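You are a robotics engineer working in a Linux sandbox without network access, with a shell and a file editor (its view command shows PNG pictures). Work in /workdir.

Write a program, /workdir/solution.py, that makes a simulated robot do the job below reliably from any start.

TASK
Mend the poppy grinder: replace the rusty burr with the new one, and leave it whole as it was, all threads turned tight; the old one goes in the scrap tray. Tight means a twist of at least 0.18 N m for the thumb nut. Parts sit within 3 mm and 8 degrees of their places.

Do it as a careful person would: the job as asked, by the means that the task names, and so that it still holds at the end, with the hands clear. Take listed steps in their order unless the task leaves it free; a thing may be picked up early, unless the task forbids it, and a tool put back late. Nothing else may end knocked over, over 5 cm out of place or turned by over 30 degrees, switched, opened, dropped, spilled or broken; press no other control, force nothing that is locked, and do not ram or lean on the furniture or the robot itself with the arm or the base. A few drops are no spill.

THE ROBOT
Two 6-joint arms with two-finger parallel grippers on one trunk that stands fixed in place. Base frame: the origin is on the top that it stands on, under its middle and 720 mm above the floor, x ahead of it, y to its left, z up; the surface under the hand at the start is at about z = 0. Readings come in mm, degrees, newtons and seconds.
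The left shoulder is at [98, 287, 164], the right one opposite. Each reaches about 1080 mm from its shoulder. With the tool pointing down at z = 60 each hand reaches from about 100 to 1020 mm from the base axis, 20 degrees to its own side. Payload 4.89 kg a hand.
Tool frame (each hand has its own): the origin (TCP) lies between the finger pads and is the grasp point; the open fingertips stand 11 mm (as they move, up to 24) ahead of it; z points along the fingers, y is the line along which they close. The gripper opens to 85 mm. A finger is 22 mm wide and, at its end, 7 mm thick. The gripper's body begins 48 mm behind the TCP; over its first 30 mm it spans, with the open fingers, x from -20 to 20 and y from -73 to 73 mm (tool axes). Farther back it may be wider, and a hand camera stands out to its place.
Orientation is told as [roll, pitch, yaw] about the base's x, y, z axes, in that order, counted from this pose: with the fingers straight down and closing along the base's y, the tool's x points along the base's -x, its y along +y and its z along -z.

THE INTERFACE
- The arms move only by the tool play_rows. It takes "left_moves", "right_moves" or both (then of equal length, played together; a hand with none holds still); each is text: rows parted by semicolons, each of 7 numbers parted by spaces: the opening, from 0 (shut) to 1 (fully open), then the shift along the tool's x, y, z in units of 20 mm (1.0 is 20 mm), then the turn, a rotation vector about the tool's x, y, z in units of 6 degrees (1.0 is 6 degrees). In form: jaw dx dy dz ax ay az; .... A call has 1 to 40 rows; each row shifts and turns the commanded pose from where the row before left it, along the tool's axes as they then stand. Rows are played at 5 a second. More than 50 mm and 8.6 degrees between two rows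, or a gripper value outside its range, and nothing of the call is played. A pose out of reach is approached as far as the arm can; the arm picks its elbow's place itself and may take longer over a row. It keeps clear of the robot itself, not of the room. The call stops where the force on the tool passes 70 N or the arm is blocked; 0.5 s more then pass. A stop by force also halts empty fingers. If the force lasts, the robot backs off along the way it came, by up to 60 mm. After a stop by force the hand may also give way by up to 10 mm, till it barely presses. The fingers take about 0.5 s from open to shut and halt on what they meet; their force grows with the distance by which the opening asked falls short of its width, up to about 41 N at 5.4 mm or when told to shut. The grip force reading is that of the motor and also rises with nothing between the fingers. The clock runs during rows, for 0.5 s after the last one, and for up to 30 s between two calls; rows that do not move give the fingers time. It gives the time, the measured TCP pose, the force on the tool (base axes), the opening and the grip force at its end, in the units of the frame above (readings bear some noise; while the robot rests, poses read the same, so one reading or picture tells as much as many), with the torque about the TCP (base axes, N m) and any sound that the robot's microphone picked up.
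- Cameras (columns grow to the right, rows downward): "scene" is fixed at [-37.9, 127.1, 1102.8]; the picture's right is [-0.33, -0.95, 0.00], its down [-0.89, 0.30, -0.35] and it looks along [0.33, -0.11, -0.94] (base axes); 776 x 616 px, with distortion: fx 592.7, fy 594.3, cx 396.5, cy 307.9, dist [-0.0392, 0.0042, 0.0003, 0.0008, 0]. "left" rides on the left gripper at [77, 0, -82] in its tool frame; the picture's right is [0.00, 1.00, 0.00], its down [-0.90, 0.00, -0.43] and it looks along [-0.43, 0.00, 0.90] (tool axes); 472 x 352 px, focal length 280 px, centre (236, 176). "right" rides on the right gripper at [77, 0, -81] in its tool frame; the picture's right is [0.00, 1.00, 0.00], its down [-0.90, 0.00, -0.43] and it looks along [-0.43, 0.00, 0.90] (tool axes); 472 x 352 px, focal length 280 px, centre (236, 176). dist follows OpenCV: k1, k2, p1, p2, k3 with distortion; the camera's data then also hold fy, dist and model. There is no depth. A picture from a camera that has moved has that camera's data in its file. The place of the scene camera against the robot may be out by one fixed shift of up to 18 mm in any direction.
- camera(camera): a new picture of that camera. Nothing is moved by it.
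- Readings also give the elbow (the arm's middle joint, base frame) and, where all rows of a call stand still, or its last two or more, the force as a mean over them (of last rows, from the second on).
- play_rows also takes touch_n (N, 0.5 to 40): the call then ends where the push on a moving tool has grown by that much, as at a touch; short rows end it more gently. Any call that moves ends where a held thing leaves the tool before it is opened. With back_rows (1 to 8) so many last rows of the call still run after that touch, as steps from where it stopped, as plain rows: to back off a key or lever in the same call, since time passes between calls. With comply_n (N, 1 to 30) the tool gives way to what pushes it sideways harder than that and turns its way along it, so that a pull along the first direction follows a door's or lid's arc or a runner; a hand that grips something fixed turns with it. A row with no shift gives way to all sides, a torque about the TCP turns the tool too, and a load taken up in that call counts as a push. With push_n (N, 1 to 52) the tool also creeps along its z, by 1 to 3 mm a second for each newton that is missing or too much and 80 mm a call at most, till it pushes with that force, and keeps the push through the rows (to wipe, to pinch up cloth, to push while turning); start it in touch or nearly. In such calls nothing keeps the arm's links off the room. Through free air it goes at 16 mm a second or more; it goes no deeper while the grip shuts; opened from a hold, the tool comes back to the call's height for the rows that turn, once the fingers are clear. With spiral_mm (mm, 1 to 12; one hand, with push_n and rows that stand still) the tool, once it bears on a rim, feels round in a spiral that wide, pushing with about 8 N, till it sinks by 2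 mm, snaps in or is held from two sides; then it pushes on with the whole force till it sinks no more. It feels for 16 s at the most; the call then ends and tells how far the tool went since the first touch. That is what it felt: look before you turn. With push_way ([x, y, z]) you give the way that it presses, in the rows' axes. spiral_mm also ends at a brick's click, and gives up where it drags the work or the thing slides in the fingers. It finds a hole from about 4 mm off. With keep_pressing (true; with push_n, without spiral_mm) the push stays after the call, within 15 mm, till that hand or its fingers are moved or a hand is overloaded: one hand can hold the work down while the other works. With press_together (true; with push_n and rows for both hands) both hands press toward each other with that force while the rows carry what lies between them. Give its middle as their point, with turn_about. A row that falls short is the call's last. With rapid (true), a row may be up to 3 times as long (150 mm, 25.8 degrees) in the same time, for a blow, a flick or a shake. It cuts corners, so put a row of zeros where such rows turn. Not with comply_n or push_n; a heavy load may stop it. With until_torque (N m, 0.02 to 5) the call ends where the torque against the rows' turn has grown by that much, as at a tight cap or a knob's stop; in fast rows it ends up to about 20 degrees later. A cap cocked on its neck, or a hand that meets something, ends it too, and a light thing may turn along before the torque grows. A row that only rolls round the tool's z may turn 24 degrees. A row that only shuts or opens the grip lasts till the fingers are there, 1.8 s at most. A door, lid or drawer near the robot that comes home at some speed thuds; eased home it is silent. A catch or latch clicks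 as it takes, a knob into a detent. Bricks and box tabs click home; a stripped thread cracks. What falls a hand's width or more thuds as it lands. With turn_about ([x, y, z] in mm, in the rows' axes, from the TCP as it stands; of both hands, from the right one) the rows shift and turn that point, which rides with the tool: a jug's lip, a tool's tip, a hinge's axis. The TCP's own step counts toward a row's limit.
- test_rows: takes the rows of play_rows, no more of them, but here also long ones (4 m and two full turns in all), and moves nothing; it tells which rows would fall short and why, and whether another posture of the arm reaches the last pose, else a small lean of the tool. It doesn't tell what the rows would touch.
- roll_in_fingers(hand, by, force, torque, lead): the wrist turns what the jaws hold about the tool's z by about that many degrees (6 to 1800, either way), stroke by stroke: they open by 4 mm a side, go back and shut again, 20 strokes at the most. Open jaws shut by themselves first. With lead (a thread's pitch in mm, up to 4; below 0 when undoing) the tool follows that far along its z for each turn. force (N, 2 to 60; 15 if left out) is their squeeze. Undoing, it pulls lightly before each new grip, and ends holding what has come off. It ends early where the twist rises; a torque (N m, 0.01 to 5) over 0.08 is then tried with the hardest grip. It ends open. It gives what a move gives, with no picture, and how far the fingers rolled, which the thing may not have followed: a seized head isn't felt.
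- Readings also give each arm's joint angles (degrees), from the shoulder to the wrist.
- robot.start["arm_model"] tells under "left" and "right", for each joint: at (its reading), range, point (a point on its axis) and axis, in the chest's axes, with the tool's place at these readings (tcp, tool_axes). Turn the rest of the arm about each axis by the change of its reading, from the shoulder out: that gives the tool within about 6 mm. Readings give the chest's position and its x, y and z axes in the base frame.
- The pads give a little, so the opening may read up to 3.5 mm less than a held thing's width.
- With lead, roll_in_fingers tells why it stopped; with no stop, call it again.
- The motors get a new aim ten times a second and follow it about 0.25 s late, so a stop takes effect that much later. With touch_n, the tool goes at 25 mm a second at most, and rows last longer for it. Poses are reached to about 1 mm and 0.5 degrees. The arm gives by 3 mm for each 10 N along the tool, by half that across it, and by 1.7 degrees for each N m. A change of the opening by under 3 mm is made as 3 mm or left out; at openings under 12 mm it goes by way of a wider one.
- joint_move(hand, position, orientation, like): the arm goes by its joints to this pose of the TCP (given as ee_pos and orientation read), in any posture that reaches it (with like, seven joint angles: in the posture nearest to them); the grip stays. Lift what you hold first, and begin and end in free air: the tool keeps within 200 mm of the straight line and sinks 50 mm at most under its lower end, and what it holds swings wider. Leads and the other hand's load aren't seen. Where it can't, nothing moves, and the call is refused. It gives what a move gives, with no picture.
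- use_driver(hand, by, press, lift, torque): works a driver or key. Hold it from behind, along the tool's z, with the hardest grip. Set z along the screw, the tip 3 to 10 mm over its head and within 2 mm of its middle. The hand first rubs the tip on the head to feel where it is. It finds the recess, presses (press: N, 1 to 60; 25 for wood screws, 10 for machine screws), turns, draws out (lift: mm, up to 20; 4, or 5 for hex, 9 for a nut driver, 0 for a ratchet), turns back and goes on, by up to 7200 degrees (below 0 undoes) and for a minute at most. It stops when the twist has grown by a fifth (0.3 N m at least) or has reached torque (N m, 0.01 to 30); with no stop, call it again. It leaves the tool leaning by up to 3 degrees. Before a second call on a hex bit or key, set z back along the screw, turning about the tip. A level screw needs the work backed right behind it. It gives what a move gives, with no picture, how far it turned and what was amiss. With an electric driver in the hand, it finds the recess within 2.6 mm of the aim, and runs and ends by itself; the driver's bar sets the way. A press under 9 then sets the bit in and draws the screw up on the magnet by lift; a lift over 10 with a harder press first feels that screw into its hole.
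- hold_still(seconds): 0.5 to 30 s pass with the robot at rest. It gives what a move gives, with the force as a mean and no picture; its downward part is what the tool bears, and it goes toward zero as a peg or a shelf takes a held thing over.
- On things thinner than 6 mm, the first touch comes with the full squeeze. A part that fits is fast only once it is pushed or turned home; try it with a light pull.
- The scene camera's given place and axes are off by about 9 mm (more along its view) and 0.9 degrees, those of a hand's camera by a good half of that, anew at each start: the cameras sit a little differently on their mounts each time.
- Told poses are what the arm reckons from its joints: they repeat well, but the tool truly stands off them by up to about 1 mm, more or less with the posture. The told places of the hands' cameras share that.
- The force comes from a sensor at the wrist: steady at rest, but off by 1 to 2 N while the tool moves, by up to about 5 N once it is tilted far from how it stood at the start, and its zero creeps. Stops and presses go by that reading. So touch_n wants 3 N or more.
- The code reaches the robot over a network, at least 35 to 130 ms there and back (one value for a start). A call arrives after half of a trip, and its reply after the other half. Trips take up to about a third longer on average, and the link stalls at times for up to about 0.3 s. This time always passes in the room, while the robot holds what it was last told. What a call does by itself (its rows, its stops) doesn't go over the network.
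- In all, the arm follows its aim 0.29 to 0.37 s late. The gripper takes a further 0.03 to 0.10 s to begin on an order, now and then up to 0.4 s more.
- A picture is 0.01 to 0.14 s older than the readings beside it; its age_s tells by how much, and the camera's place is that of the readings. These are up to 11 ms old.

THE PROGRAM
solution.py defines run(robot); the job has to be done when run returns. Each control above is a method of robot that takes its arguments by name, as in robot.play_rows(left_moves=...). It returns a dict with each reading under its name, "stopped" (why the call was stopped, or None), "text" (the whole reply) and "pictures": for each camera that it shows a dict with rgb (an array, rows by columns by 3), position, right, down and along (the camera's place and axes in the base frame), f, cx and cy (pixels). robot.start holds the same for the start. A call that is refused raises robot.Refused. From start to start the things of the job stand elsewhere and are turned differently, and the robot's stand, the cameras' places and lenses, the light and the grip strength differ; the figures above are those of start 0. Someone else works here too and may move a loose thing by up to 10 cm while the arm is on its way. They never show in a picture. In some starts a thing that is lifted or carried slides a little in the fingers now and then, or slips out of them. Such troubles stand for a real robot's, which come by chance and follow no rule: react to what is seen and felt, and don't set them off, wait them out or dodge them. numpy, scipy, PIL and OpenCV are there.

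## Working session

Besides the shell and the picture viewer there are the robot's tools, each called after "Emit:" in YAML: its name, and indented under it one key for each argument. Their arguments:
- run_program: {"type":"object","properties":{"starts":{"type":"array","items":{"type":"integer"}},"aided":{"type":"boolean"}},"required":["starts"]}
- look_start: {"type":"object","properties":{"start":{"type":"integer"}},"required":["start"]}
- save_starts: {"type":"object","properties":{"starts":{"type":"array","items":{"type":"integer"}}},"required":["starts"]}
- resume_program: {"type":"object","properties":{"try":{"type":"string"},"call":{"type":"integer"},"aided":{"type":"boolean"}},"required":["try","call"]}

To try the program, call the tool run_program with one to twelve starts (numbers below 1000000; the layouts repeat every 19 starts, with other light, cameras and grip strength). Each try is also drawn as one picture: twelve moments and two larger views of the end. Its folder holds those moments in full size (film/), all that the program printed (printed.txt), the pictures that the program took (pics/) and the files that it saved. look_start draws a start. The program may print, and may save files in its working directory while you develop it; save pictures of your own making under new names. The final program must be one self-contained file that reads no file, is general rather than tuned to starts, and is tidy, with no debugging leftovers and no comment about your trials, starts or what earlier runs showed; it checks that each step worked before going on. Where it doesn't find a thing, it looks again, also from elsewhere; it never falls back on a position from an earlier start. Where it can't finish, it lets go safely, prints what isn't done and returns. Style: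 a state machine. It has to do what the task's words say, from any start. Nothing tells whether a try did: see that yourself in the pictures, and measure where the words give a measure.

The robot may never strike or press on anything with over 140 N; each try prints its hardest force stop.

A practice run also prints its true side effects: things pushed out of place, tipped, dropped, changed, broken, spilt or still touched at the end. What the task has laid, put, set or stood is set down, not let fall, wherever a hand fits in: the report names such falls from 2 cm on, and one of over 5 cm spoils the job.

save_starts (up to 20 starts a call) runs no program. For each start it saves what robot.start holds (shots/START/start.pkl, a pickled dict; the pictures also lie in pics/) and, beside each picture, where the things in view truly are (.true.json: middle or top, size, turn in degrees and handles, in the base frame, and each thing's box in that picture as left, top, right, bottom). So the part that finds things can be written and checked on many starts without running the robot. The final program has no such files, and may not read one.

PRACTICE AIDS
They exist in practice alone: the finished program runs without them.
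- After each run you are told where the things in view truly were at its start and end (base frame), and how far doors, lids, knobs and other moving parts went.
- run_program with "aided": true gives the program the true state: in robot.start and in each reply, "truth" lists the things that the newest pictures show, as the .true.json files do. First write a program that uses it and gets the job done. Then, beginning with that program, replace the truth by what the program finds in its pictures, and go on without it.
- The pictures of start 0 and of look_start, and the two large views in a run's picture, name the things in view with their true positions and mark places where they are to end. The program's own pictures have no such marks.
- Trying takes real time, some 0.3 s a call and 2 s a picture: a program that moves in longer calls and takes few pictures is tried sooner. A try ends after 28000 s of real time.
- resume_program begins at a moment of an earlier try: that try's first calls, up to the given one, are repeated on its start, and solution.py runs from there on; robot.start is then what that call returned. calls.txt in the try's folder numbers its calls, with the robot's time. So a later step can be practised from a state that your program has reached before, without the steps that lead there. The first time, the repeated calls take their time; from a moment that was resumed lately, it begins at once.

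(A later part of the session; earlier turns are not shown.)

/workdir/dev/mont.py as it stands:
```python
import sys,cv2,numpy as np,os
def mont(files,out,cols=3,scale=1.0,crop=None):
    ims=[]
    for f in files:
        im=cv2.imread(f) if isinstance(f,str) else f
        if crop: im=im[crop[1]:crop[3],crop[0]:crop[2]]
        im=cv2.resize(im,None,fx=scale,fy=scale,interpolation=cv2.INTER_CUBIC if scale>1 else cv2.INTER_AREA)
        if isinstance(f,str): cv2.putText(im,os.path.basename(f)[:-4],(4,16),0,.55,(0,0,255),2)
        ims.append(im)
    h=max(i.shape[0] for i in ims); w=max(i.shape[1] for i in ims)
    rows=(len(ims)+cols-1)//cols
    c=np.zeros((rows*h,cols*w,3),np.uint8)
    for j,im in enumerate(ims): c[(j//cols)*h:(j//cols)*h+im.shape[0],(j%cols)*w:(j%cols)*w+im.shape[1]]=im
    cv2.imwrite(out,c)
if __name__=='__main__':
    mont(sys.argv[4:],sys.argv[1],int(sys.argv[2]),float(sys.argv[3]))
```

```bash
cd /workdir && cat src/45_world.py; cat src/00_head.py
```

```text
# --------------------------------------------------------------------------
# What is known of the bench, and how things are found on it
# --------------------------------------------------------------------------

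FREE, HELD = 8.0, 0.02      # spreads of a fit, in mm or degrees


class Sighting(NamedTuple):
    pose: Pose
    support: Support
    score: float
    weakest: float      # the support of the edges in the view that has least of it


def sighting(shape, pose, views, handicap=0.0):
    supports = np.array([view.support(shape, pose) for view in views])
    support = Support(*supports.mean(0))
    score = support.score - 0.3 * max(0, 0.7 - support.in_view) - handicap
    return Sighting(pose, support, score, supports[:, 0].min())


def likeliest(sightings):
    return max(sightings, key=lambda found: found.score, default=None)


def credible(found):
    return (found is not None and found.score > 0.5 and found.support.edges > 0.4
            and found.support.in_view > 0.4)


def beyond(points, extent):
    """How far each point lies outside a rectangle; below 0 inside it."""
    x, y = points[..., 0], points[..., 1]
    x0, x1, y0, y1 = extent
    return np.max([x0 - x, x - x1, y0 - y, y - y1], 0)


def all_but(things, *exceptions):
    return [thing for thing in things if thing not in exceptions]


class Bench:
    def __init__(self):
        self.lens = Lens()
        self.body, self.whole = grinder_shape(), whole_grinder_shape()
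        self.grinder = None
        self.board = None       # the board's frame: the grinder's as it stood at first
        self.stand = np.unique(ConvexHull(STAND).equations.round(6), axis=0)
        self.tray = Thing("scrap tray", tray_shape(), 180)
        self.old_burr, self.new_burr = burr("rusty burr", "red"), burr("new burr", None)
        self.crank, self.collar, self.nut = crank(), collar(), thumb_nut()
        self.things = [self.tray, self.old_burr, self.new_burr, self.crank, self.collar, self.nut]
        self.bumps = []         # hulls round places where something unforeseen was touched
        self.misses = []        # the hand's poses in the grasps that have just failed

    def beyond_board(self, points):
        return beyond(self.board.inverse()(points), BOARD)

    def on_board(self, points, margin=0.0):
        return self.beyond_board(points) < -margin

    def in_tray(self, points, margin=0.0):
        return beyond(self.tray.pose.inverse()(points), TRAY) < -margin

    def is_scrapped(self):
        """Whether the rusty burr, as last seen, is down in the tray."""
        place = self.old_burr.middle(self.old_burr.pose)
        return bool(self.in_tray(place, 8)) and place[2] < self.tray.pose.p[2] + 38

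    def from_post(self, points):
        return np.linalg.norm((points - self.grinder.p)[..., :2], axis=-1)

    def ground(self, points, thing, hopper=False):
        """The height of what the thing would stand on at these points; hopper counts that in."""
        if thing is self.tray:
            return np.where(self.on_board(points, -15), BOARD_TOP, 0.0)
        height = np.where(self.on_board(points), BOARD_TOP, 0.0)
        height = np.where(beyond(self.grinder.inverse()(points), PLATE) < 0, PLATE_TOP, height)
        if self.tray.pose is not None:
            height = np.where(self.in_tray(points), self.tray.pose.p[2] + TRAY_FLOOR, height)
        if hopper:
            out = self.from_post(points)
            height = np.where(out < HOPPER, np.interp(out, *DISH), height)
        return height

    def in_hopper(self, thing, pose):
        corners = pose(thing.shape.corners)
        over = corners[self.from_post(corners) < HOPPER - 4]
        return bool(np.any(over[:, 2] > self.ground(over, thing, hopper=True)))

    def under_crank(self, part):
        """Whether a part lies in the hopper while the crank is on the post."""
        crank = self.crank.pose
        return (part is not self.crank and crank is not None and self.from_post(crank.p) < 5
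                and self.in_hopper(part, part.pose))

    def way_out(self, part, pose):
        """The level shift that brings a part out from under the hopper, if it lies there."""
        nearest = min(pose(part.shape.corners), key=self.from_post)
        lack = 0 if self.in_hopper(part, pose) else max(0, HOPPER + 8 - self.from_post(nearest))
        return lack * unit(at_height(nearest - self.grinder.p, 0))

    def hulls(self, but=(), grinder=ALL):
        """The corners of each convex piece that stands on the bench; of the grinder, of these."""
        hulls = [thing.pose(hull) for thing in all_but(self.things, *but)
                 if thing.pose is not None for hull in thing.shape.hulls]
        return hulls + [self.grinder(hull) for hull in self.body.hulls[grinder]]

    def no_go(self):
        return [self.board(STAND)]

    def from_stand(self, points):
        """About how far the nearest of these points keeps from the instructions' stand."""
        if self.board is None:
            return math.inf
        outside = self.board.inverse()(points) @ self.stand[:, :3].T + self.stand[:, 3]
        return np.linalg.norm(np.maximum(outside, 0), axis=1).min()

    def unhidden(self, thing, view, height, hopper=False):
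        """The view without what stands higher than this and so may hide the thing."""
        hulls = self.hulls(but=(thing, self.tray), grinder=POST if hopper else OVERHANG)
        return view.without([hull for hull in hulls if hull[:, 2].max() > height])

    @staticmethod
    def spot_grinder(shape, views, middle, radius, yaws):
        rests = [standing((0, 0, 0), yaw) for yaw in yaws]
        poses = Scanner(views[0], middle).candidates(shape, rests, grid(middle, radius, 3), 4)
        spread = [FREE, FREE, FREE if len(views) == 1 else HELD, HELD, HELD, FREE]
        poses = [fit(shape, pose, views, spread, (5, 5, 4, 3, 2, 1.5)) for pose in poses]
        return likeliest(sighting(shape, pose, views) for pose in poses)

    def learn_colour_cast(self, view):
        """Set the gains that make the board grey."""
        points = grid(self.board((0, 75, BOARD_TOP)), 200, 15)
        pixels = view.project(points[self.on_board(points, 10)])
        colour = np.median(pick(view.rgb, pixels[view.shows(pixels)]), 0)
        self.lens.gain = (colour.mean() / colour).astype(np.float32)

    def spot(self, thing, view, middle, radius):
        """The likeliest pose of a loose thing within the radius of the middle."""
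        found = []
        for poses in self.suggestions(thing, view, at_height(middle, 0), radius):
            found += [self.settle(thing, pose, [view]) for pose in poses]
            found = [entry for entry in found if not self.mistaken(thing, entry.pose, view)]
            if any(entry.support.edges > 0.6 and entry.score > 0.72 for entry in found):
                break
        return likeliest(found)

    def suggestions(self, thing, view, middle, radius):
        """Lists of rough poses: as it was, upright, tipped over the board's edge, fallen, propped up."""
        if thing.pose is not None and apart(thing.last_place, middle) < radius:
            yield [thing.pose]
        scanner = Scanner(self.unhidden(thing, view, 0), middle + 25 * EZ)
        points = grid(middle, radius)
        places = points[self.on_board(points, -250) & (self.from_post(points) > 40)]
        places += self.ground(places, thing)[:, None] * EZ
        yield scanner.candidates(thing.shape, thing.upright(), places, 6)
        if thing.period <= 60:
            brink = points[self.on_board(points, -25) & ~self.on_board(points, 20)]
            tipped = [thing.shape.resting(self.board.R @ about_z(way) @ rotation(EY * tilt))
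                      for way in range(0, 360, 90) for tilt in (22, 34)]
            yield scanner.candidates(thing.shape, tipped, brink, 6)
        if thing.falls:
            yield scanner.candidates(thing.shape, thing.fallen(), places, 6)
            if radius < 60:
                yield self.propped(thing, view, middle, points)

    def propped(self, thing, view, middle, points):
        """The likeliest poses of a thing that leans on something over one of these points."""
        hopper = self.from_post(middle) < HOPPER + 0.3 * thing.shape.size
        middle = at_height(middle, self.ground(middle, thing, hopper))
        scanner = Scanner(self.unhidden(thing, view, middle[2] + 14, hopper), middle)

        def best_place(rest):
            corners = rest(thing.shape.corners[::5])
            heights = (self.ground(points[:, None] + corners, thing, hopper) - corners[:, 2]).max(1)
            shifts = points + heights[:, None] * EZ - middle
            return scanner.best(thing.shape, [Pose(middle) @ rest], shifts, 1)[0]

        found = [entry for rests in thing.tumbled() for entry in top(map(best_place, rests), 4)]
        return [pose for _, pose in top(found, 30)]

    def mistaken(self, thing, pose, view):
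        """Whether what looks like the new burr is the rusty one."""
        pixels = view.project(pose(box((-5, 5), (-5, 5), (10, 20, 30))))
        return thing is self.new_burr and pick(view.colours["red"], pixels).mean() > 0.5

    def clearance(self, thing, pose):
        """How far the thing has to sink to touch the ground; its rim may overlap a step."""
        corners, middle = pose(thing.shape.corners), thing.middle(pose)
        footing = middle + (0.0 if thing is self.tray else 0.8) * (corners - middle)
        return np.min(corners[:, 2] - self.ground(footing, thing, self.in_hopper(thing, pose)))

    def lies_flat(self, thing, pose):
        askew = np.linalg.norm(rotation_vector(thing.levelled(pose.R) @ pose.R.T))
        return askew < 3 and abs(self.clearance(thing, pose)) < 2.5 and not self.in_hopper(thing, pose)

    def settle(self, thing, pose, views):
        """Fit a loose thing; one that lies flat keeps its height and its tilt. It counts against
        a pose that it is on its side, isn't flat, is far from the board, hovers or is sunk."""
        hopper, flat = self.in_hopper(thing, pose), self.lies_flat(thing, pose)
        views = [self.unhidden(thing, view, thing.middle(pose)[2], hopper) for view in views]
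        if flat:
            turn = FREE if thing.period or pose.slant > 3 else HELD
            pose = fit(thing.shape, self.laid_flat(thing, pose, views[0].camera.p), views,
                       [FREE, FREE, HELD, HELD, HELD, turn], level=True)
        else:
            pose = fit(thing.shape, pose, views, [3, 3, 3, 5, 5, FREE if thing.period else HELD],
                       (6, 5, 4, 3, 2, 2, 1.5))
        handicap = 0.02 * (pose.slant > 45) + 0.04 * (not flat) + 0.07 * (not self.on_board(pose.p, -120))
        handicap += 0.02 * np.clip(abs(self.clearance(thing, pose)) - 2, 0, 3)
        return sighting(thing.shape, pose, views, handicap)

    def laid_flat(self, thing, pose, eye):
        """The pose on level ground that looks most like this one from the eye."""
        middle = thing.middle(pose)
        pose = Pose(middle, thing.levelled(pose.R)) @ Pose(-thing.shape.middle)
        return Pose((middle - eye) * self.clearance(thing, pose) / (eye - middle)[2]) @ pose

    def refine(self, thing, pose, views):
        """The best fit of a loose thing to several views, from a pose that is nearly right."""
        eye, middle = views[0].camera.p, thing.middle(pose)
        poses = [pose, thing.turned_over(pose)] if thing is self.nut else [pose]
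        starts = [Pose(along * unit(eye - middle)) @ pose for pose in poses for along in range(-12, 13, 6)]
        starts += [self.laid_flat(thing, pose, eye) for pose in poses]
        turns = (0, 15, 30, 45) if thing.period == 60 else (0,)
        return likeliest(self.settle(thing, start @ standing((0, 0, 0), turn), views)
                         for start in starts for turn in turns)

    def spot_on_post(self, part, view, yaw):
        """The likeliest pose of a part that is threaded on the post, turned about so."""
        turns = {0: [0], 60: range(-30, 30, 12), 360: range(-40, 41, 5)}[part.period]
        droops = (0, 6) if part is self.crank else (0,)
        poses = [Pose(at_height(self.grinder.p, part.seat), about_z(yaw + turn) @ rotation(EY * droop))
                 for turn in turns for droop in droops]
        shifts = np.arange(-1, POST_TOP + 2 - part.seat)[:, None] * EZ
        spread = [0.5, 0.5, 3, 0.7, 2 if part is self.crank else 0.7, FREE if part.period else HELD]
        shape = part.mounted_shape
        scanner = Scanner(view, poses[0].p)
        starts = scanner.best(shape, poses, shifts[1:3], 5) + scanner.best(shape, poses, shifts, 3)
        fits = [fit(shape, pose, [view], spread) for _, pose in starts]
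        return likeliest(sighting(shape, pose, [view], 0.0 if pose.p[2] < part.seat + 4 else 0.08)
                         for pose in fits)

    @staticmethod
    def spot_in_hand(part, view, expected):
        """The likeliest pose of a held part, which may have slid or swung between the pads."""
        pinch, scanner = Pose((0, 0, -15)), Scanner(view, view.hand(expected.p))

        def starts(swings, slides):
            poses = [view.hand @ pinch @ Pose(R=rotation(EY * swing)) @ pinch.inverse() @ expected
                     for swing in swings]
            return [pose for _, pose in scanner.best(part.shape, poses, slides, 3)]

        def fitted(start, handicap, play=1.0):
            spread = [0.3 * play, 0.3 * play, 3, 0.8 * play, 0.8 * play, play if part.period else HELD]
            return sighting(part.shape, fit(part.shape, start, [view], spread), [view], handicap)

        slides = box([0], [0], range(-14, 11))
        found = [fitted(view.hand @ expected, 0.0)]
        found += [fitted(start, 0.05) for start in starts(range(-12, 13, 4), slides)]
        if likeliest(found).support.edges < 0.4:
            slides = box(range(-14, 15, 2), [0], range(-14, 15, 2)) @ view.hand.R.T
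            found += [fitted(start, 0.08, 5) for start in starts(range(-90, 91, 6), slides)]
        return likeliest(found)


"""Mend the poppy grinder: swap its rusty burr for the new one.

On the grinder's post sit, from below: burr, crank, collar, thumb nut. The
right arm takes them off, sets the rusty burr in the scrap tray, stacks the new
burr and the others back on, and tightens the nut. Everything is found by
fitting shapes to the pictures of the hand's camera. A state machine (Job)
picks each step from what is on the post, so after a slip or a miss it looks
again and carries on from there.
"""

import math
from contextlib import suppress
from copy import copy
from enum import Enum, auto
from functools import cached_property, lru_cache
from typing import NamedTuple

import cv2
import numpy as np
from scipy.spatial import ConvexHull
from scipy.spatial.transform import Rotation


class Trouble(Exception):
    """A step did not go as planned; the job may go on after a fresh look."""


class OutOfReach(Trouble):
    """The arm ended short of its aim."""


class Stuck(Exception):
    """The job can't be finished."""
```

```bash
cd /workdir && cat src/10_geometry.py src/40_parts.py; cat dev/build.sh dev/wrap.py dev/inject.py dev/plan_any.py; ls runs | tail -15
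```

```text
# --------------------------------------------------------------------------
# Geometry (mm, degrees; base frame unless said otherwise)
# --------------------------------------------------------------------------

EX, EY, EZ = np.eye(3)
FINGERS_DOWN = np.diag([-1.0, 1.0, -1.0])


def vec(x, y, z):
    return np.array([x, y, z], float)


def unit(v):
    return v / max(np.linalg.norm(v), 1e-9)


def at_height(p, z):
    return vec(p[0], p[1], z)


def apart(p, q):
    """Distance between two points as seen from above."""
    return math.hypot(p[0] - q[0], p[1] - q[1])


def wrap(angle, period=360.0):
    return (angle + period / 2) % period - period / 2


def heading(v):
    return math.degrees(math.atan2(v[1], v[0]))


def towards(angle):
    return vec(math.cos(math.radians(angle)), math.sin(math.radians(angle)), 0)


def rotation(degrees):
    """Matrix of a rotation vector given in degrees."""
    return cv2.Rodrigues(np.radians(np.asarray(degrees, float)))[0]


def rotation_vector(matrix):
    return Rotation.from_matrix(matrix).as_rotvec(degrees=True)


def about_z(angle):
    return rotation(EZ * angle)


def angle_between(a, b):
    return math.degrees(math.atan2(np.linalg.norm(np.cross(a, b)), a @ b))


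def tipping(axis):
    """The shortest rotation that takes the vertical to this axis."""
    hinge = np.cross(EZ, axis)
    if np.linalg.norm(hinge) < 1e-6:
        hinge = EX
    return rotation(unit(hinge) * angle_between(EZ, axis))


class Pose:
    """A frame: axes as the columns of R, origin at p."""

    def __init__(self, p=(0, 0, 0), R=None):
        self.p = np.array(p, float)
        self.R = np.eye(3) if R is None else R

    def __call__(self, points):
        return np.asarray(points, float) @ self.R.T + self.p

    def __matmul__(self, other):
        return Pose(self(other.p), self.R @ other.R)

    def inverse(self):
        return Pose(-self.p @ self.R, self.R.T)

    @property
    def axis(self):
        return self.R[:, 2]

    @property
    def tilt(self):
        return angle_between(self.axis, EZ)

    @property
    def slant(self):
        """The tilt, whichever way up it is."""
        return min(self.tilt, 180 - self.tilt)

    @property
    def yaw(self):
        return heading((tipping(self.axis).T @ self.R)[:, 0])


def standing(p, yaw=0.0):
    return Pose(p, about_z(yaw))


def raised(pose, by):
    return Pose(pose.p + by * EZ, pose.R)


# The hand's frame has its origin at the TCP, z up the fingers and y along their closing.
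CAMERA = vec(-77, 0, 82)


def fingertip(gap):
    """How far the fingertips stand ahead of the TCP at this opening."""
    link = 57.0
    return 24.0 - link + math.sqrt(link ** 2 - (gap / 2 - 5.5) ** 2)


def box(xs, ys, zs):
    return np.array([(x, y, z) for x in xs for y in ys for z in zs], float)


def sight_ahead(height):
    """How far ahead of an upright hand at this height its camera's axis meets the table."""
    return CAMERA[0] + 0.476 * (height + CAMERA[2])


def finger_boxes(gap):
    """Corners of boxes round the fingers, in the hand's frame."""
    root = vec(0, gap / 2, -fingertip(gap))
    finger = [box((-11.5, 11.5), (-0.3, 8), (0, 39)), box((-12, 12), (5, 16), (9, 45)),
              box((-20, 20), (2, 24), (39, 62)), box((-20, 20), (20, 45), (52, 75))]
    return [(corners + root) * [1, side, 1] for corners in finger for side in (-1, 1)]


@lru_cache(maxsize=None)
def hand_points(gap):
    """Points all through the fingers, the gripper's body, its camera and the wrist."""
    bulk = [box((-20, 20), (-73, 73), (48, 78)), box((-98, -20), (-20, 20), (62, 104)),
            box((-45, 45), (-45, 45), (78, 250))]
    clouds = []
    for corners in finger_boxes(gap) + bulk:
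        low, high = corners.min(0), corners.max(0)
        spacing = max(6.0, low[2] / 3)
        clouds.append(box(*(np.linspace(a, b, 2 + int((b - a) / spacing)) for a, b in zip(low, high))))
    return np.vstack(clouds)


# --------------------------------------------------------------------------
# The things of the job. Each one's origin is the middle of its underside;
# the grinder's is under its post, with x along the crank.
# --------------------------------------------------------------------------

BOARD = (-220, 220, -80, 230)
BOARD_TOP = 12.0
# The room taken by the stand of the instructions, which leans back beside the board.
STAND = np.vstack([box((255, 720), (150, 420), [0]), box((255, 720), (280, 360), [290])])
PLATE = (-74.7, 74.7, -69.5, 59.5)
PLATE_TOP = 25.6
HOPPER = 52.3           # its radius
DISH = ((20, 23.5, 49.5), (52, 61.5, 76.5))     # radii in the hopper, and the heights there
POST_TOP = 112.0
KNOB = 85.3             # how far out the crank's knob is
PITCH = 1.25
TRAY = (-47, 47, -40, 40)
TRAY_FLOOR = 4.0
ALL, OVERHANG, POST, NONE = slice(6), slice(3, 6), slice(5, 6), slice(0)    # of the grinder's pieces
UNSEEN = (0, 0, 0)      # the weights of a piece that only hides others and stands in the way


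def lathed(*profile, x=0.0, sides=28):
    """The outlines of a round piece, from pairs of radius and height."""
    return [circle(radius, z, x, sides) for radius, z in profile]


def grinder_shape():
    """Its pieces are the plate, the housing, the spout, two for the hopper, and the post."""
    shape = Shape(4, "blue")
    shape.piece(*(rectangle(*PLATE, z, 19.6) for z in (BOARD_TOP, PLATE_TOP)), creases=False)
    shape.piece(*lathed((34, PLATE_TOP), (34, 60)), weights=UNSEEN)
    shape.piece(*(rectangle(-14, 14, 30, 62, z) for z in (PLATE_TOP, 45)), weights=UNSEEN)
    shape.piece(*lathed((34, 60), (43, 67)), weights=UNSEEN)
    shape.piece(*lathed((43, 67), (HOPPER, 74.1), sides=72), weights=(0, 0, 2))
    shape.piece(*lathed((4, 52), (4, POST_TOP), sides=8), weights=UNSEEN)
    return shape.spot("blue", [(x, y, PLATE_TOP) for x in (-64, 64) for y in (-58, -35, 25, 48)])


def whole_grinder_shape():
    shape = grinder_shape()
    shape.piece(*lathed((15.2, 77), (15.2, 89)), weights=UNSEEN)
    shape.piece(*lathed((16, 106), (16, 118)), weights=(0, 1, 3), creases=False)
    shape.line(circle(4.5, 118, sides=12), weight=2)
    shape.piece(*(rectangle(0, 90, -7, 7, z) for z in (80, 87)), weights=UNSEEN)
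    shape.piece(*lathed((11.4, 94), (11.4, 113), x=KNOB), weights=UNSEEN)
    return shape.spot("red", circle(4, 114, KNOB, 3), weight=0.5)


def tray_shape():
    shape = Shape(4, "steel")
    shape.piece(*(rectangle(-49.5, 49.5, -42, 42, z, 11) for z in (0, 21)), weights=(0, 0, 1))
    shape.line(rectangle(-47.5, 47.5, -40, 40, 21, 9))
    walls = [box((-50, 50), (38, 42), (0, 22)), box((46, 50), (-42, 42), (0, 22))]
    shape.hulls = [wall * [side, side, 1] for wall in walls for side in (-1, 1)]
    return shape.spot("steel", rectangle(-25, 25, -18, 18, 21, 12)[::2])


def ring_shape(radius, low, high, bore, colour):
    shape = Shape(2, colour).piece(*lathed((radius, low), (radius, high)), colour=colour)
    for z, normal in ((high, EZ), (low, -EZ)):
        shape.line(circle(bore, z, sides=14), normal)
        shape.spot(colour, circle((radius + bore) / 2, z, sides=10), normal)
    return shape


def collar_shape():
    shape = ring_shape(12, 1.4, 12.6, 4.7, "brass")
    shape.hulls.append(circle(11, 0))
    return shape


def nut_shape():
    shape = ring_shape(16, 3.9, 16.2, 4.4, "black")
    shape.piece(*lathed((8.3, 0), (8.3, 3.9)), weights=(0.5, 1, 0))
    return shape.line(circle(4.4, 0, sides=14), -EZ)


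def crank_shape():
    shape = Shape(2.5, "red").piece(*lathed((15.2, 0), (15.2, 12)))
    for z, normal in ((12, EZ), (0, -EZ)):
        shape.line(hexagon(16.6, z), normal)
    shape.piece(*(rectangle(12, 92, -6.3, 6.3, z, 4) for z in (5.5, 10.8)), weights=(0.6, 0, 0.6),
                creases=False)
    shape.piece(*lathed((7.5, 10.8), (11.4, 17), (11.4, 34.5), (9.2, 38), x=KNOB, sides=16),
                creases=False, colour="red")
    shape.hulls.append(circle(5, 0, KNOB, 8))
    return shape.spot("red", circle(5, 38, KNOB, 4))


def burr_shape(colour):
    shape = Shape(2, colour)
    shape.piece(*lathed((20.5, 0), (22, 4.5), (13.6, 25.5)), weights=(0.7, 1, 0), colour=colour or "glint")
    shape.piece(*lathed((11.8, 25.5), (11.8, 38.3)), weights=(0.5, 1, 1), colour=colour)
    shape.piece(hexagon(16.1, 38.3), hexagon(16.1, 49.1), weights=(0.5, 1, 1), facets=True)
    for z, normal in ((49.1, EZ), (0, -EZ)):
        shape.line(circle(4.4, z, sides=14), normal, 2).spot("hole", circle(1, z, sides=3), normal)
    return shape.spot(colour or "steel", circle(6.5, 49.1, sides=6), weight=0.5)


def mounted_burr_shape(colour):
    """What shows of a burr that sits on the post, down in the hopper."""
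    shape = Shape(1.5).piece(*lathed((11.8, 25.5), (11.8, 38.3)), weights=(0, 1, 1))
    shape.piece(hexagon(16.1, 38.3), hexagon(16.1, 49.1), weights=(0.7, 1, 1), facets=True)
    shape.piece(*lathed((4.2, 49.1), (4.2, 73), sides=12), weights=(1, 0, 0))
    return shape.spot(colour or "steel", circle(6.5, 49.1, sides=8))


class Thing:
    """Something loose. It looks the same after a turn by period; 0 means round.
    falls are the rotation vectors to the other ways in which it can lie on level ground."""

    def __init__(self, name, shape, period, falls=()):
        self.name, self.shape, self.period, self.falls = name, shape, period, falls
        self.pose = None        # None while it is held or lost
        self.last_place = None

    def middle(self, pose):
        return pose(self.shape.middle)

    def note(self, pose):
        self.pose, self.last_place = pose, self.middle(pose)

    def turned(self, R, period=360):
        """Its resting poses for R, turned about the vertical in fine enough steps."""
        step = min(20.0, 900 / self.shape.size)
        return [self.shape.resting(about_z(yaw) @ R) for yaw in np.arange(0, period or 1, step)]

    def upright(self):
        return self.turned(np.eye(3), self.period)

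    def fallen(self):
        return [rest for fall in self.falls for rest in self.turned(rotation(fall))]

    def tumbled(self):
        """For each way in which it may be propped up, its poses."""
        if self.period == 360:
            turns = [rotation(EY * pitch) @ rotation(EX * roll)
                     for pitch in (-30, -10, 10, 30) for roll in range(0, 360, 45)]
        else:
            turns = [rotation(EY * tilt) for tilt in range(15, 180, 17)]
        return [self.turned(R) for R in turns]

    def levelled(self, R):
        """The rotation nearest to R in which it can lie on level ground."""
        ups = [EZ] + [rotation(fall)[2] for fall in self.falls]
        if self.period < 360:
            ups = [about_z(heading(R[2]) - heading(up)) @ up for up in ups]
        return tipping(R @ max(ups, key=lambda up: up @ R[2])).T @ R


class Part(Thing):
    """A part of the grinder.

    seat: its height on the post. grip, width: the height of the TCP over its
    origin and the opening when it is held upright, with the hand turned by
    twist against it. handle, girth: where it is taken to be set upright.
    pinches: other places to take it by, each with its line of closing and width.
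    """

    def __init__(self, name, shape, period, seat, grip, width, twist, handle, girth, falls, pinches,
                 mounted_shape=None, reversible=False):
        super().__init__(name, shape, period, falls)
        self.seat, self.grip, self.width, self.twist = seat, grip, width, twist
        self.handle, self.girth, self.pinches = vec(*handle), girth, pinches
        self.mounted_shape, self.reversible = mounted_shape or shape, reversible

    def turned_over(self, pose):
        return pose @ Pose(self.handle, rotation(EY * 180)) @ Pose(-self.handle)

    def right_way_up(self, pose):
        return self.turned_over(pose) if self.reversible and pose.tilt > 90 else pose

    def note(self, pose):
        super().note(self.right_way_up(pose))


def burr(name, colour):
    return Part(name, burr_shape(colour), 60, seat=39, grip=63, width=16, twist=30,
                handle=(0, 0, 39.5), girth=23.5, falls=[EY * 105],
                pinches=[((0, 0, 24.5), EZ, 48.5)], mounted_shape=mounted_burr_shape(colour))


def crank():
    return Part("crank", crank_shape(), 360, seat=77, grip=25, width=30.5, twist=180,
                handle=(KNOB, 0, 27), girth=22.5,
                falls=[EX * 90, EX * -90, EX * 73, EX * -73, EY * -164],
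                pinches=[((0, 0, 6), EZ, 12), ((0, 0, 6), EY, 30.5), ((45, 0, 8), EZ, 5),
                         ((45, 0, 8), EY, 12.5)])


def collar():
    return Part("collar", collar_shape(), 0, seat=89, grip=25.7, width=23, twist=0,
                handle=(0, 0, 6.5), girth=23, falls=[EY * 90], pinches=[((0, 0, 6.5), EZ, 12.3)],
                reversible=True)


def thumb_nut():
    return Part("thumb nut", nut_shape(), 0, seat=102, grip=24.7, width=30.7, twist=0,
                handle=(0, 0, 10), girth=30.7, falls=[EY * 90, EY * 180],
                pinches=[((0, 0, 8), EZ, 15.7)])


#!/bin/bash
# build.sh [extra dev files...]: without arguments the final program
cd /workdir; cat src/[0-9]*.py "$@" > solution.py; python3 -m py_compile solution.py && wc -l solution.py


# ---- dev wrapper ----
import pickle, time, traceback, builtins
LOG = open('log.txt', 'w')
def log(*a): builtins.print(*a, file=LOG, flush=True)
def print(*a): builtins.print(*a); log('!!', *a)
SHORT = {'thumb nut':'nut','thrust collar':'collar','poppy grinder crank':'crank','rusty burr':'old','new burr':'new','scrap tray':'tray'}
MINE = {'thumb nut':'nut','collar':'collar','crank':'crank','rusty burr':'old','new burr':'new','scrap tray':'tray'}
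TRUTH, DEV = {}, dict(n=0, shots=0, state='')
def f1(v): return ' '.join('%.1f' % x for x in np.ravel(v))
class Proxy:
    def __init__(s, r): s._r = r; s.start = r.start; s.Refused = r.Refused
    def __getattr__(s, name):
        def call(**k):
            r = getattr(s._r, name)(**k); DEV['n'] += 1
            if name == 'camera':
                DEV['truth'] = r.get('truth')
                for t in r.get('truth') or []:
                    if t['name'] in SHORT and 'centre' in t:
                        n = SHORT[t['name']]; o = TRUTH.get(n); TRUTH[n] = t
                        if not o or np.abs(np.subtract(o['centre'], t['centre'])).max() > 1.5 or abs(o['tilt'] - t['tilt']) > 1 or (n == 'crank' and o['yaw'] != t['yaw']):
                            log('        #', n, f1(t['centre']), 'yaw', t['yaw'], 'tilt', t['tilt'], t['foot_top_z'])
            else:
                h = 'left' if 'left_moves' in k else 'right'
                opt = ','.join('%s=%s' % (a, b) for a, b in k.items() if 'moves' not in a)
                rows = k.get(h + '_moves', '').count(';') + 1
                log('%3d %5.1f r%-2d' % (DEV['n'], r['t'], rows), f1(r[h+'_ee_pos']), '|', f1(r[h+'_orientation']), '| F', f1(r[h+'_wrist_force']), '| Tz', r[h+'_wrist_torque'][2], '| g', r[h+'_finger_gap'], opt, (r['stopped'] or '').split('): ')[-1][:40], r.get('sound', ''), r.get('the right tool went since the first touch', ''))
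            return r
        return call
def _err(thing, pose):
    t = TRUTH.get(MINE[thing.name])
    if not t or pose is None: return ''
    return 'err ' + f1(thing.middle(pose) - t['centre']) + (' dyaw %.1f' % wrap(pose.yaw - t['yaw'], thing.period) if thing.period else '')
def _show(name):
    old = getattr(Bench, name)
    def new(self, thing, *a):
        t0 = time.process_time()
        found = old(thing, *a) if name == 'spot_in_hand' else old(self, thing, *a)
        if found is None: log('      ', name, thing.name, 'None')
        else: log('      ', name, thing.name, f1(found.pose.p), 'yaw %.1f tilt %.1f' % (found.pose.yaw, found.pose.tilt), 's %.2f e %.2f c %.2f v %.2f' % (found.score, *found.support), _err(thing, found.pose), '%.1fs' % (time.process_time() - t0))
        return found
    setattr(Bench, name, new)
for _n in ('spot', 'refine', 'spot_on_post', 'spot_in_hand'): _show(_n)
_grip = Worker.grip
def _grip2(self, part, g):
    if g.cost: log('       grasp', part.name, 'w %.0f lean %.0f->%.0f cost %.0f spare %.0f aside %s' % (g.width, g.hand.tilt, g.lean, g.cost, g.spare, f1(g.aside)))
    return _grip(self, part, g)
Worker.grip = _grip2
_look = Worker.look
def _look2(self):
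    v = _look(self); DEV['shots'] += 1; b = self.bench; P = lambda p: None if p is None else (p.p, p.R)
    pic = dict(v.picture); pic['rgb'] = cv2.imencode('.png', pic['rgb'])[1]
    pickle.dump(dict(pic=pic, hand=P(v.hand), gap=self.arm.gap, truth=DEV.get('truth'), state=DEV['state'], grinder=P(b.grinder), board=P(b.board), lens=(P(b.lens.offset), b.lens.gain), poses=[P(t.pose) for t in b.things], load=self.load and self.load.name, hold=P(self.hold)), open('v_%03d.pkl' % DEV['shots'], 'wb'))
    log('%3d   shot %d' % (DEV['n'], DEV['shots']))
    return v
Worker.look = _look2
def _state(name):
    old = getattr(Job, name)
    def new(self):
        DEV['state'] = name
        if name != 'choose': log('==', name, self.part.name if self.part else '')
        try: r = old(self)
        except (Trouble, Stuck): raise
        except Exception: log('!! EXC', traceback.format_exc()); raise
        if name == 'survey': log('   grinder', f1(self.bench.grinder.p), '%.1f' % self.bench.grinder.yaw, 'crank %.1f' % self.crank_yaw, 'lens', f1(self.bench.lens.offset.p), f1(rotation_vector(self.bench.lens.offset.R)))
        return r
    setattr(Job, name, new)
for _s in State:
    if _s is not State.END: _state(_s.name.lower())
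def run(robot):
    try:
        job = Job(Proxy(robot)); DEV['job'] = job
        job.run()
    except Exception:
        log(traceback.format_exc()); raise
    finally:
        builtins.print('cpu %.0f' % time.process_time())


# ---- dev fault injection: drop carried parts ----
_follow, _play, _travel = Arm.follow, Arm.play, Worker.travel
INJ = dict(plan=None, poses=[], armed=False)
def _follow2(self, poses):
    poses = list(poses); INJ['poses'] += poses
    return _follow(self, poses)
def _travel2(self, goal, opening=60.0):
    if INJ['plan'] is None:
        rng = INJ['rng'] = np.random.default_rng(int(self.robot.start['pictures']['right']['rgb'].sum()) + SALT)
        INJ['plan'] = make_plan(rng); log('   plan', INJ['plan'])
    key = (self.load.name, DEV['state']) if self.load else None
    INJ['armed'] = key in INJ['plan'] and DEV['state'] != 'give_up' and apart(goal.p, self.arm.aim.p) > 60 and key
    try: return _travel(self, goal, opening)
    finally: INJ['armed'] = False
def _play2(self, **options):
    poses, INJ['poses'] = INJ['poses'], []
    if not INJ['armed']: return _play(self, **options)
    mode = INJ['plan'].pop(INJ['armed']); INJ['armed'] = False; rng = INJ['rng']; job = DEV['job']
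    d = np.array([apart(p.p, job.bench.grinder.p) for p in poses])
    moving = [k for k in range(1, len(poses) - 1) if np.linalg.norm(poses[k].p - poses[k - 1].p) > 3]
    if mode == 'hopper':
        want = rng.uniform(15, 55); self.rows = []
        far = poses[int(np.argmax(d))]; near = poses[int(np.argmin(d))]
        top = max(p.p[2] for p in poses)
        self.aim = self.hand; self.rise(max(0, top - self.aim.p[2]))
        self.to(Pose(at_height(job.bench.grinder.p + want * unit(at_height(far.p - job.bench.grinder.p, 0)), top), near.R)).wait(1)
        self.open(self.gap + 12, 2)
    else:
        k = int(rng.choice(moving)); wide = '%.4f' % ((self.gap + 12) / 85)
        self.rows = self.rows[:k] + [' '.join([wide] + r.split()[1:]) for r in self.rows[k:k + 2]]
        self.aim = poses[len(self.rows) - 1]
    self.close(); _play(self); INJ['poses'] = []
    log('   INJECTED', mode)
    self.aim = self.hand
    raise Trouble('injected slip')
Arm.follow, Arm.play, Worker.travel = _follow2, _play2, _travel2
CARRIES = [('thumb nut', 'put_aside'), ('collar', 'put_aside'), ('crank', 'put_aside'), ('rusty burr', 'scrap'),
           ('new burr', 'mount'), ('crank', 'mount'), ('collar', 'mount'), ('thumb nut', 'mount')]
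SALT = 0
def make_plan(rng):
    return {CARRIES[k]: 'any' for k in rng.choice(8, 3, replace=False)}
015_start209
015_start210
015_start211
016_start130
016_start131
016_start132
016_start133
016_start134
016_start135
016_start136
016_start137
016_start138
016_start139
016_start140
016_start141
```

```bash
cd /workdir && grep -n "INJECTED" runs/016_start134/log.txt; awk '/grasp thumb nut/{f=1} f{print; n++} n>28{exit}' runs/016_start134/log.txt | cut -c1-190; echo ------; grep -n "^11[0-9] \|^10[5-9] " runs/016_start132/log.txt | cut -c1-190
```

```text
55:   INJECTED any
120:   INJECTED any
302:   INJECTED any
       grasp thumb nut w 31 lean 0->0 cost 70 spare 20 aside 0.0 0.0 0.0
264 425.6 r4  450.3 162.2 70.2 | 0.0 -0.1 59.9 | F -0.2 -0.5 -0.2 | Tz 0.01 | g 51.3    
265 426.9 r3  450.4 162.3 65.2 | 0.0 -0.1 59.9 | F -0.2 -0.4 -0.3 | Tz -0.02 | g 51.3    
266 429.0 r7  450.4 162.4 35.5 | 0.0 -0.1 59.9 | F -0.3 -0.2 -0.2 | Tz 0.0 | g 51.3 touch_n=7   
267 430.7 r1  450.3 162.6 35.7 | 0.0 -0.1 59.9 | F 0.3 -0.2 0.7 | Tz 0.0 | g 29.6    
268 432.4 r5  450.8 162.3 50.4 | 0.0 -0.1 59.9 | F -0.4 -0.2 -0.5 | Tz -0.01 | g 29.6    
        # nut 450.0 161.0 34.0 yaw -143.0 tilt 180 [26.0, 42.0]
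269   shot 84
       spot_in_hand thumb nut 450.7 162.2 40.9 yaw -142.3 tilt 179.6 s 0.67 e 0.47 c 0.95 v 0.75 err 0.7 1.3 -1.2 0.0s
== put_aside thumb nut
270 435.6 r10 419.1 83.1 64.6 | 0.1 -0.2 30.0 | F 0.1 -0.4 -0.4 | Tz 0.01 | g 29.6    
        # nut 418.0 82.0 49.0 yaw -173.0 tilt 180 [41.0, 57.0]
271   shot 85
       spot_in_hand thumb nut 418.9 83.2 54.8 yaw -151.8 tilt 179.4 s 0.70 e 0.54 c 0.94 v 0.76 err 0.9 1.2 -2.3 0.0s
272 436.8 r2  419.1 83.1 50.2 | 0.0 -0.2 30.0 | F -0.4 -0.2 -0.1 | Tz 0.0 | g 29.6    
273 438.8 r9  418.8 82.8 35.7 | 0.1 -0.2 30.0 | F -0.1 -0.5 1.1 | Tz 0.02 | g 29.6 touch_n=4 the force on the tool changed by as much  
274 440.7 r5  418.9 83.0 70.9 | 0.1 -0.2 30.0 | F -0.3 -0.5 0.0 | Tz -0.01 | g 50.2    
275 442.5 r5  419.1 83.1 106.5 | 0.0 0.4 30.0 | F -0.1 -0.4 -0.4 | Tz -0.01 | g 85.1    
        # nut 418.0 82.0 20.0 yaw -173.0 tilt 180 [12.0, 28.0]
276   shot 86
       spot thumb nut 417.8 82.4 28.2 yaw -70.0 tilt 180.0 s 0.79 e 0.66 c 0.99 v 1.00 err -0.2 0.4 0.1 0.0s
== fetch thumb nut
277 443.9 r3  418.0 83.4 106.3 | 0.0 0.4 30.0 | F -0.4 -0.2 -0.3 | Tz -0.02 | g 85.1    
278   shot 87
       spot thumb nut 417.8 82.3 28.2 yaw 123.2 tilt 180.0 s 0.79 e 0.66 c 0.99 v 1.00 err -0.2 0.3 0.1 0.0s
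279 446.1 r7  418.2 83.3 106.1 | 0.0 0.3 110.2 | F 0.0 -0.1 -0.5 | Tz 0.0 | g 85.1    
280   shot 88
       refine thumb nut 418.1 82.5 28.2 yaw 68.8 tilt 180.0 s 0.77 e 0.66 c 0.93 v 1.00 err 0.1 0.5 0.1 0.1s
       grasp thumb nut w 31 lean 55->-35 cost 38 spare 20 aside 0.0 0.0 0.0
------
162:105 208.2 r7  277.5 -6.4 141.8 | -0.1 0.1 38.5 | F 0.6 -0.4 -0.3 | Tz -0.01 | g 85.1    
163:106   shot 31
166:107 212.9 r10 237.9 -27.7 88.1 | 0.1 14.9 -55.3 | F 0.7 -0.1 0.6 | Tz 0.02 | g 42.3    
167:108 214.3 r3  238.0 -27.6 83.8 | 0.2 14.8 -55.3 | F 0.5 0.3 0.6 | Tz 0.03 | g 42.3    
168:109 216.5 r7  238.2 -27.4 53.8 | 0.2 14.8 -55.3 | F 0.6 0.1 0.3 | Tz 0.03 | g 42.3 touch_n=7   
169:110 218.3 r1  238.2 -27.5 53.8 | 0.2 14.8 -55.3 | F 0.8 0.1 0.3 | Tz 0.02 | g 23.5    
170:111 220.1 r5  241.2 -31.3 68.4 | 0.1 14.9 -55.3 | F 0.6 -0.2 -1.2 | Tz -0.01 | g 23.5    
172:112   shot 32
175:113 226.1 r18 378.2 -78.2 82.5 | -0.1 14.9 60.0 | F 0.0 -0.4 -1.0 | Tz 0.02 | g 23.5    
177:114   shot 33
179:115 227.5 r2  377.7 -78.4 65.6 | -0.1 14.9 60.0 | F -0.1 -0.3 -0.8 | Tz 0.01 | g 23.5    
180:116 229.2 r11 378.1 -78.3 53.5 | -0.1 14.9 60.0 | F -0.2 -0.1 -0.9 | Tz 0.02 | g 23.5 touch_n=4 the force on the tool changed by as much  
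181:117 231.2 r5  377.9 -78.7 89.0 | -0.1 14.9 60.0 | F 0.2 -0.4 -1.0 | Tz -0.01 | g 44.0    
182:118 233.4 r7  341.9 -51.2 142.9 | 0.0 -0.1 60.0 | F 0.9 -0.6 0.0 | Tz 0.0 | g 84.8    
184:119   shot 34
```

```bash
cd /workdir && cat dev/v2.py dev/mock.py dev/ed.py; sed -n 105,118p runs/016_start132/calls.txt | cut -c1-1500
```

```text
"""Helpers for the v_NNN.pkl shots of the dev wrapper."""
import sys,glob,pickle; sys.path.insert(0,'/workdir/dev')
from mont import mont
for f in sorted(glob.glob('/workdir/src/[0-9]*.py')): exec(compile(open(f).read(),f,'exec'))
def P(t): return None if t is None else Pose(t[0],t[1])
def shot(run,n):
    d=pickle.load(open('/workdir/runs/%s/v_%03d.pkl'%(run,n),'rb'))
    pic=dict(d['pic']); pic['rgb']=cv2.imdecode(pic['rgb'],1)
    b=Bench(); b.lens.offset=P(d['lens'][0]); b.lens.gain=d['lens'][1]; b.grinder=P(d['grinder']); b.board=P(d.get('board') or d['grinder'])
    for t,p in zip(b.things,d['poses']):
        if p is not None: t.note(P(p))
    h=P(d['hand']); v=View(pic,h,[h(c) for c in finger_boxes(d['gap'])],b.lens); v.d=d
    v.truth={t['name']:t for t in d['truth'] or [] if 'centre' in t}
    return b,v
def draw(v,items,X=None,mm=60,size=450,mask=False):
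    rgb=v.rgb[:,:,::-1].copy()
    if mask: rgb[v.free==0]=rgb[v.free==0]//2+np.array([90,0,0],np.uint8)
    if X is None: k=size/472; u=np.array([236,176.]); W,H=size,int(size*352/472)
    else: X=np.array(X,float); u=v.project(X); k=size/2/(mm*v.scale(X)); W=H=size
    M=np.array([[k,0,W/2-k*u[0]],[0,k,H/2-k*u[1]]]); im=cv2.warpAffine(rgb,M,(W,H),flags=cv2.INTER_CUBIC)
    for sh,po in items:
        _,px,_,_=v.outline(sh,po)
        if len(px)==0: continue
        for p,ok in zip(px,v.shows(px)):
            q=M@np.append(p,1); cv2.circle(im,tuple(np.round(q*16).astype(int)),16,(0,255,0) if ok else (0,0,255),-1,cv2.LINE_AA,4)
    return im
"""Kinematic stand-in for the robot and the vision, to shake out the logic offline."""
import sys,glob,pickle,time
for f in sorted(glob.glob('/workdir/src/[0-9]*.py')): exec(compile(open(f).read(),f,'exec'))
class Mock:
    class Refused(Exception): pass
    def __init__(s,k,post,g,tray,new,tilt=0):
        s.start=pickle.load(open(f'/workdir/shots/{k}/start.pkl','rb')); s.r=dict(s.start); s.t=0; s.calls=0; s.shots=0
        s.hand={h:Arm(s,h,None).hand for h in('left','right')}; s.gap=85.; s.G=standing((*post,0),g); s.held=None
        s.P={'rusty burr':s.G@Pose((0,0,39)),'crank':s.G@Pose((0,0,77)),'collar':s.G@Pose((0,0,89)),'thumb nut':s.G@Pose((0,0,102)),
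             'scrap tray':s.G@Pose((*tray,12)),'new burr':s.G@Pose((*new,12 if not tilt else 3),rotation(EY*-tilt)@about_z(17))}
        s.thread=102.; s.b=Bench(); s.b.board=s.b.grinder=s.G; s.T={t.name:t for t in s.b.things}; s.torque=0; s.maxtw=0; s.hook=None
    def camera(s,camera):
        s.shots+=1; h=s.hand['right']; return {'pictures':{'right':dict(rgb=np.zeros((36,48,3),np.uint8),f=28.,cx=24,cy=18,position=h(CAMERA),right=h.R[:,1]*-1,down=h.R@[-.9,0,-.43],along=h.R@[.43,0,-.9])}}
    def roll_in_fingers(s,**k): s.t+=14; return s.read('the twist at the wrist rose to the torque asked for')
    def read(s,stop):
        r=dict(s.r,stopped=stop,t=s.t)
        for h,p in s.hand.items():
            lag=0
            if h=='right' and s.held=='thumb nut' and s.thread: lag=(p@s.hold).p[2]-s.thread
            r[h+'_ee_pos']=p.p-lag*EZ; r[h+'_orientation']=Rotation.from_matrix(p.R).as_euler('xyz',degrees=True)
        r['right_finger_gap']=s.gap; r['right_wrist_torque']=[0,0,s.torque]; return r
    def play_rows(s,touch_n=0,until_torque=0,push_n=0,spiral_mm=0,**k):
        (key,text),=k.items(); h=key[:-6]; rows=[np.array(r.split(),float) for r in text.split(';')]; assert 1<=len(rows)<=40; s.calls+=1; s.t+=.5
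        for r in rows:
            d=r[1:4]*20; w=r[4:]*6; s.t+=.2
            assert np.linalg.norm(d)<=50 and (np.linalg.norm(w)<=8.6 or (np.abs(w[:2]).max()<1e-4 and np.linalg.norm(d)<1e-3 and abs(w[2])<=24)),r
            old=s.hand[h]; s.hand[h]=H=old@Pose(FINGERS_DOWN@d,rotation(FINGERS_DOWN@w))
            if h=='left': continue
            a=Arm(s,h,None); s.maxtw=max(s.maxtw,abs(a.twist(H)))
            if r[0]>0:
                if s.held and not (s.held=='thumb nut' and s.thread):
                    P=s.P[s.held]
                    if P.tilt<10: s.P[s.held]=standing(P.p,P.yaw)
                s.gap=r[0]*85; s.held=None; s.torque=0
            elif not s.held and s.gap>0:
                s.gap=0
                for n,P in sorted(s.P.items(),key=lambda e:-e[1].p[2]):
                    T=s.T[n]
                    if n=='scrap tray': continue
                    if np.linalg.norm(P((0,0,T.grip))-H.p)<5 and H.tilt<4: s.held,s.gap=n,T.width
                    elif np.linalg.norm(P(T.handle)-H((0,0,-15)))<7: s.held,s.gap=n,T.girth
                    if s.held: s.hold=H.inverse()@P; break
            if s.held=='thumb nut' and s.thread:
                s.thread-=PITCH*w[2]/360; s.P[s.held]=Pose(at_height(s.G.p,s.thread)); s.torque=max(0,102-s.thread)*1.2
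                if s.thread>109.4 and w[2]<0: s.thread=None; s.hold=H.inverse()@s.P[s.held]
                if until_torque and s.torque>until_torque: return s.read('torque')
            elif s.held:
                T=s.T[s.held]; P=s.P[s.held]=H@s.hold; on=apart(P.p,s.G.p)<2
                s.b.tray.pose=s.P['scrap tray']
                under=(T.seat+(7.4 if T.name=='thumb nut' else 0))-P.p[2] if on else s.b.ground(T.middle(P),T)-P(T.shape.corners)[:,2].min()
                if touch_n and under>0 and H.p[2]<old.p[2]: s.hand[h]=raised(H,under); s.P[s.held]=raised(P,under); return s.read('touch')
                if on and T.name=='thumb nut' and under>.5 and w[2]>0: s.thread=109.4
                if s.hook and s.hook(s): s.held=None; s.gap=0; return s.read('the held thing left the tool')
        return s.read(None)
def install(m):
    S=lambda p:Sighting(p,Support(1,1,1),1,1)
    Bench.spot_grinder=lambda b,*a:S(m.G); Bench.learn_colour_cast=lambda b,v:None
    Bench.spot=lambda b,t,v,mid,r:S(m.P[t.name]) if apart(t.middle(m.P[t.name]),mid)<r else None
    Bench.refine=lambda b,t,p,v:S(m.P[t.name]); Bench.spot_in_hand=lambda b,t,v,e:S(m.P[t.name])
    Bench.spot_on_post=lambda b,t,v,y:S(m.P[t.name]) if apart(m.P[t.name].p,m.G.p)<3 else None
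    View.support=lambda v,s,p:Support(1,1,1); globals()['calibrate']=lambda s,p,v,l:p
def go(m,verbose=False):
    install(m); j=Job(m); t0=time.time()
    if verbose:
        for st in State:
            if st.name in('END','CHOOSE'): continue
            def wrapit(f,n):
                def g(): r=f(); print('%.0f'%m.t,n,j.part and j.part.name,m.hand['right'].p.round(),round(m.hand['right'].yaw),round(m.hand['right'].tilt), (j.part and m.G.inverse()(m.P[j.part.name].p).round())); return r
                return g
            setattr(j,st.name.lower(),wrapit(getattr(j,st.name.lower()),st.name))
    j.run(); print('  t %.0f calls %d shots %d twist %.0f cpu %.1f'%(m.t,m.calls,m.shots,m.maxtw,time.time()-t0),{n:m.G.inverse()(P.p).round().tolist() for n,P in m.P.items() if n!='scrap tray'},round(m.P['crank'].yaw-m.G.yaw))
if __name__=='__main__':
    go(Mock(0,(240,40),-94,(-125,158),(-238,71),22),True)
    go(Mock(10,(293,156),-90,(-155,170),(-171,63)))
    go(Mock(14,(159,36),-93,(-219,106),(-146,-35)))
    go(Mock(17,(264,61),-96,(-218,118),(131,-43)))
def sub(f, a, b, n=1):
    f='/workdir/src/'+f if not f.startswith(('/','dev')) else f
    s=open(f).read(); assert s.count(a)>=1, (f,a); assert n!=1 or s.count(a)==1, (f,a,s.count(a)); open(f,'w').write(s.replace(a,b))
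def between(f, a, b, new):
    f='/workdir/src/'+f
    s=open(f).read(); i=s.index(a); j=s.index(b,i) if b else len(s); open(f,'w').write(s[:i]+new+s[j:])
105 208.2 s play_rows
106 208.4 s camera
107 212.9 s play_rows
108 214.3 s play_rows
109 216.5 s play_rows
110 218.3 s play_rows
111 220.1 s play_rows
112 220.3 s camera
113 226.1 s play_rows
114 226.2 s camera
115 227.5 s play_rows
116 229.2 s play_rows
117 231.2 s play_rows
118 233.4 s play_rows
```

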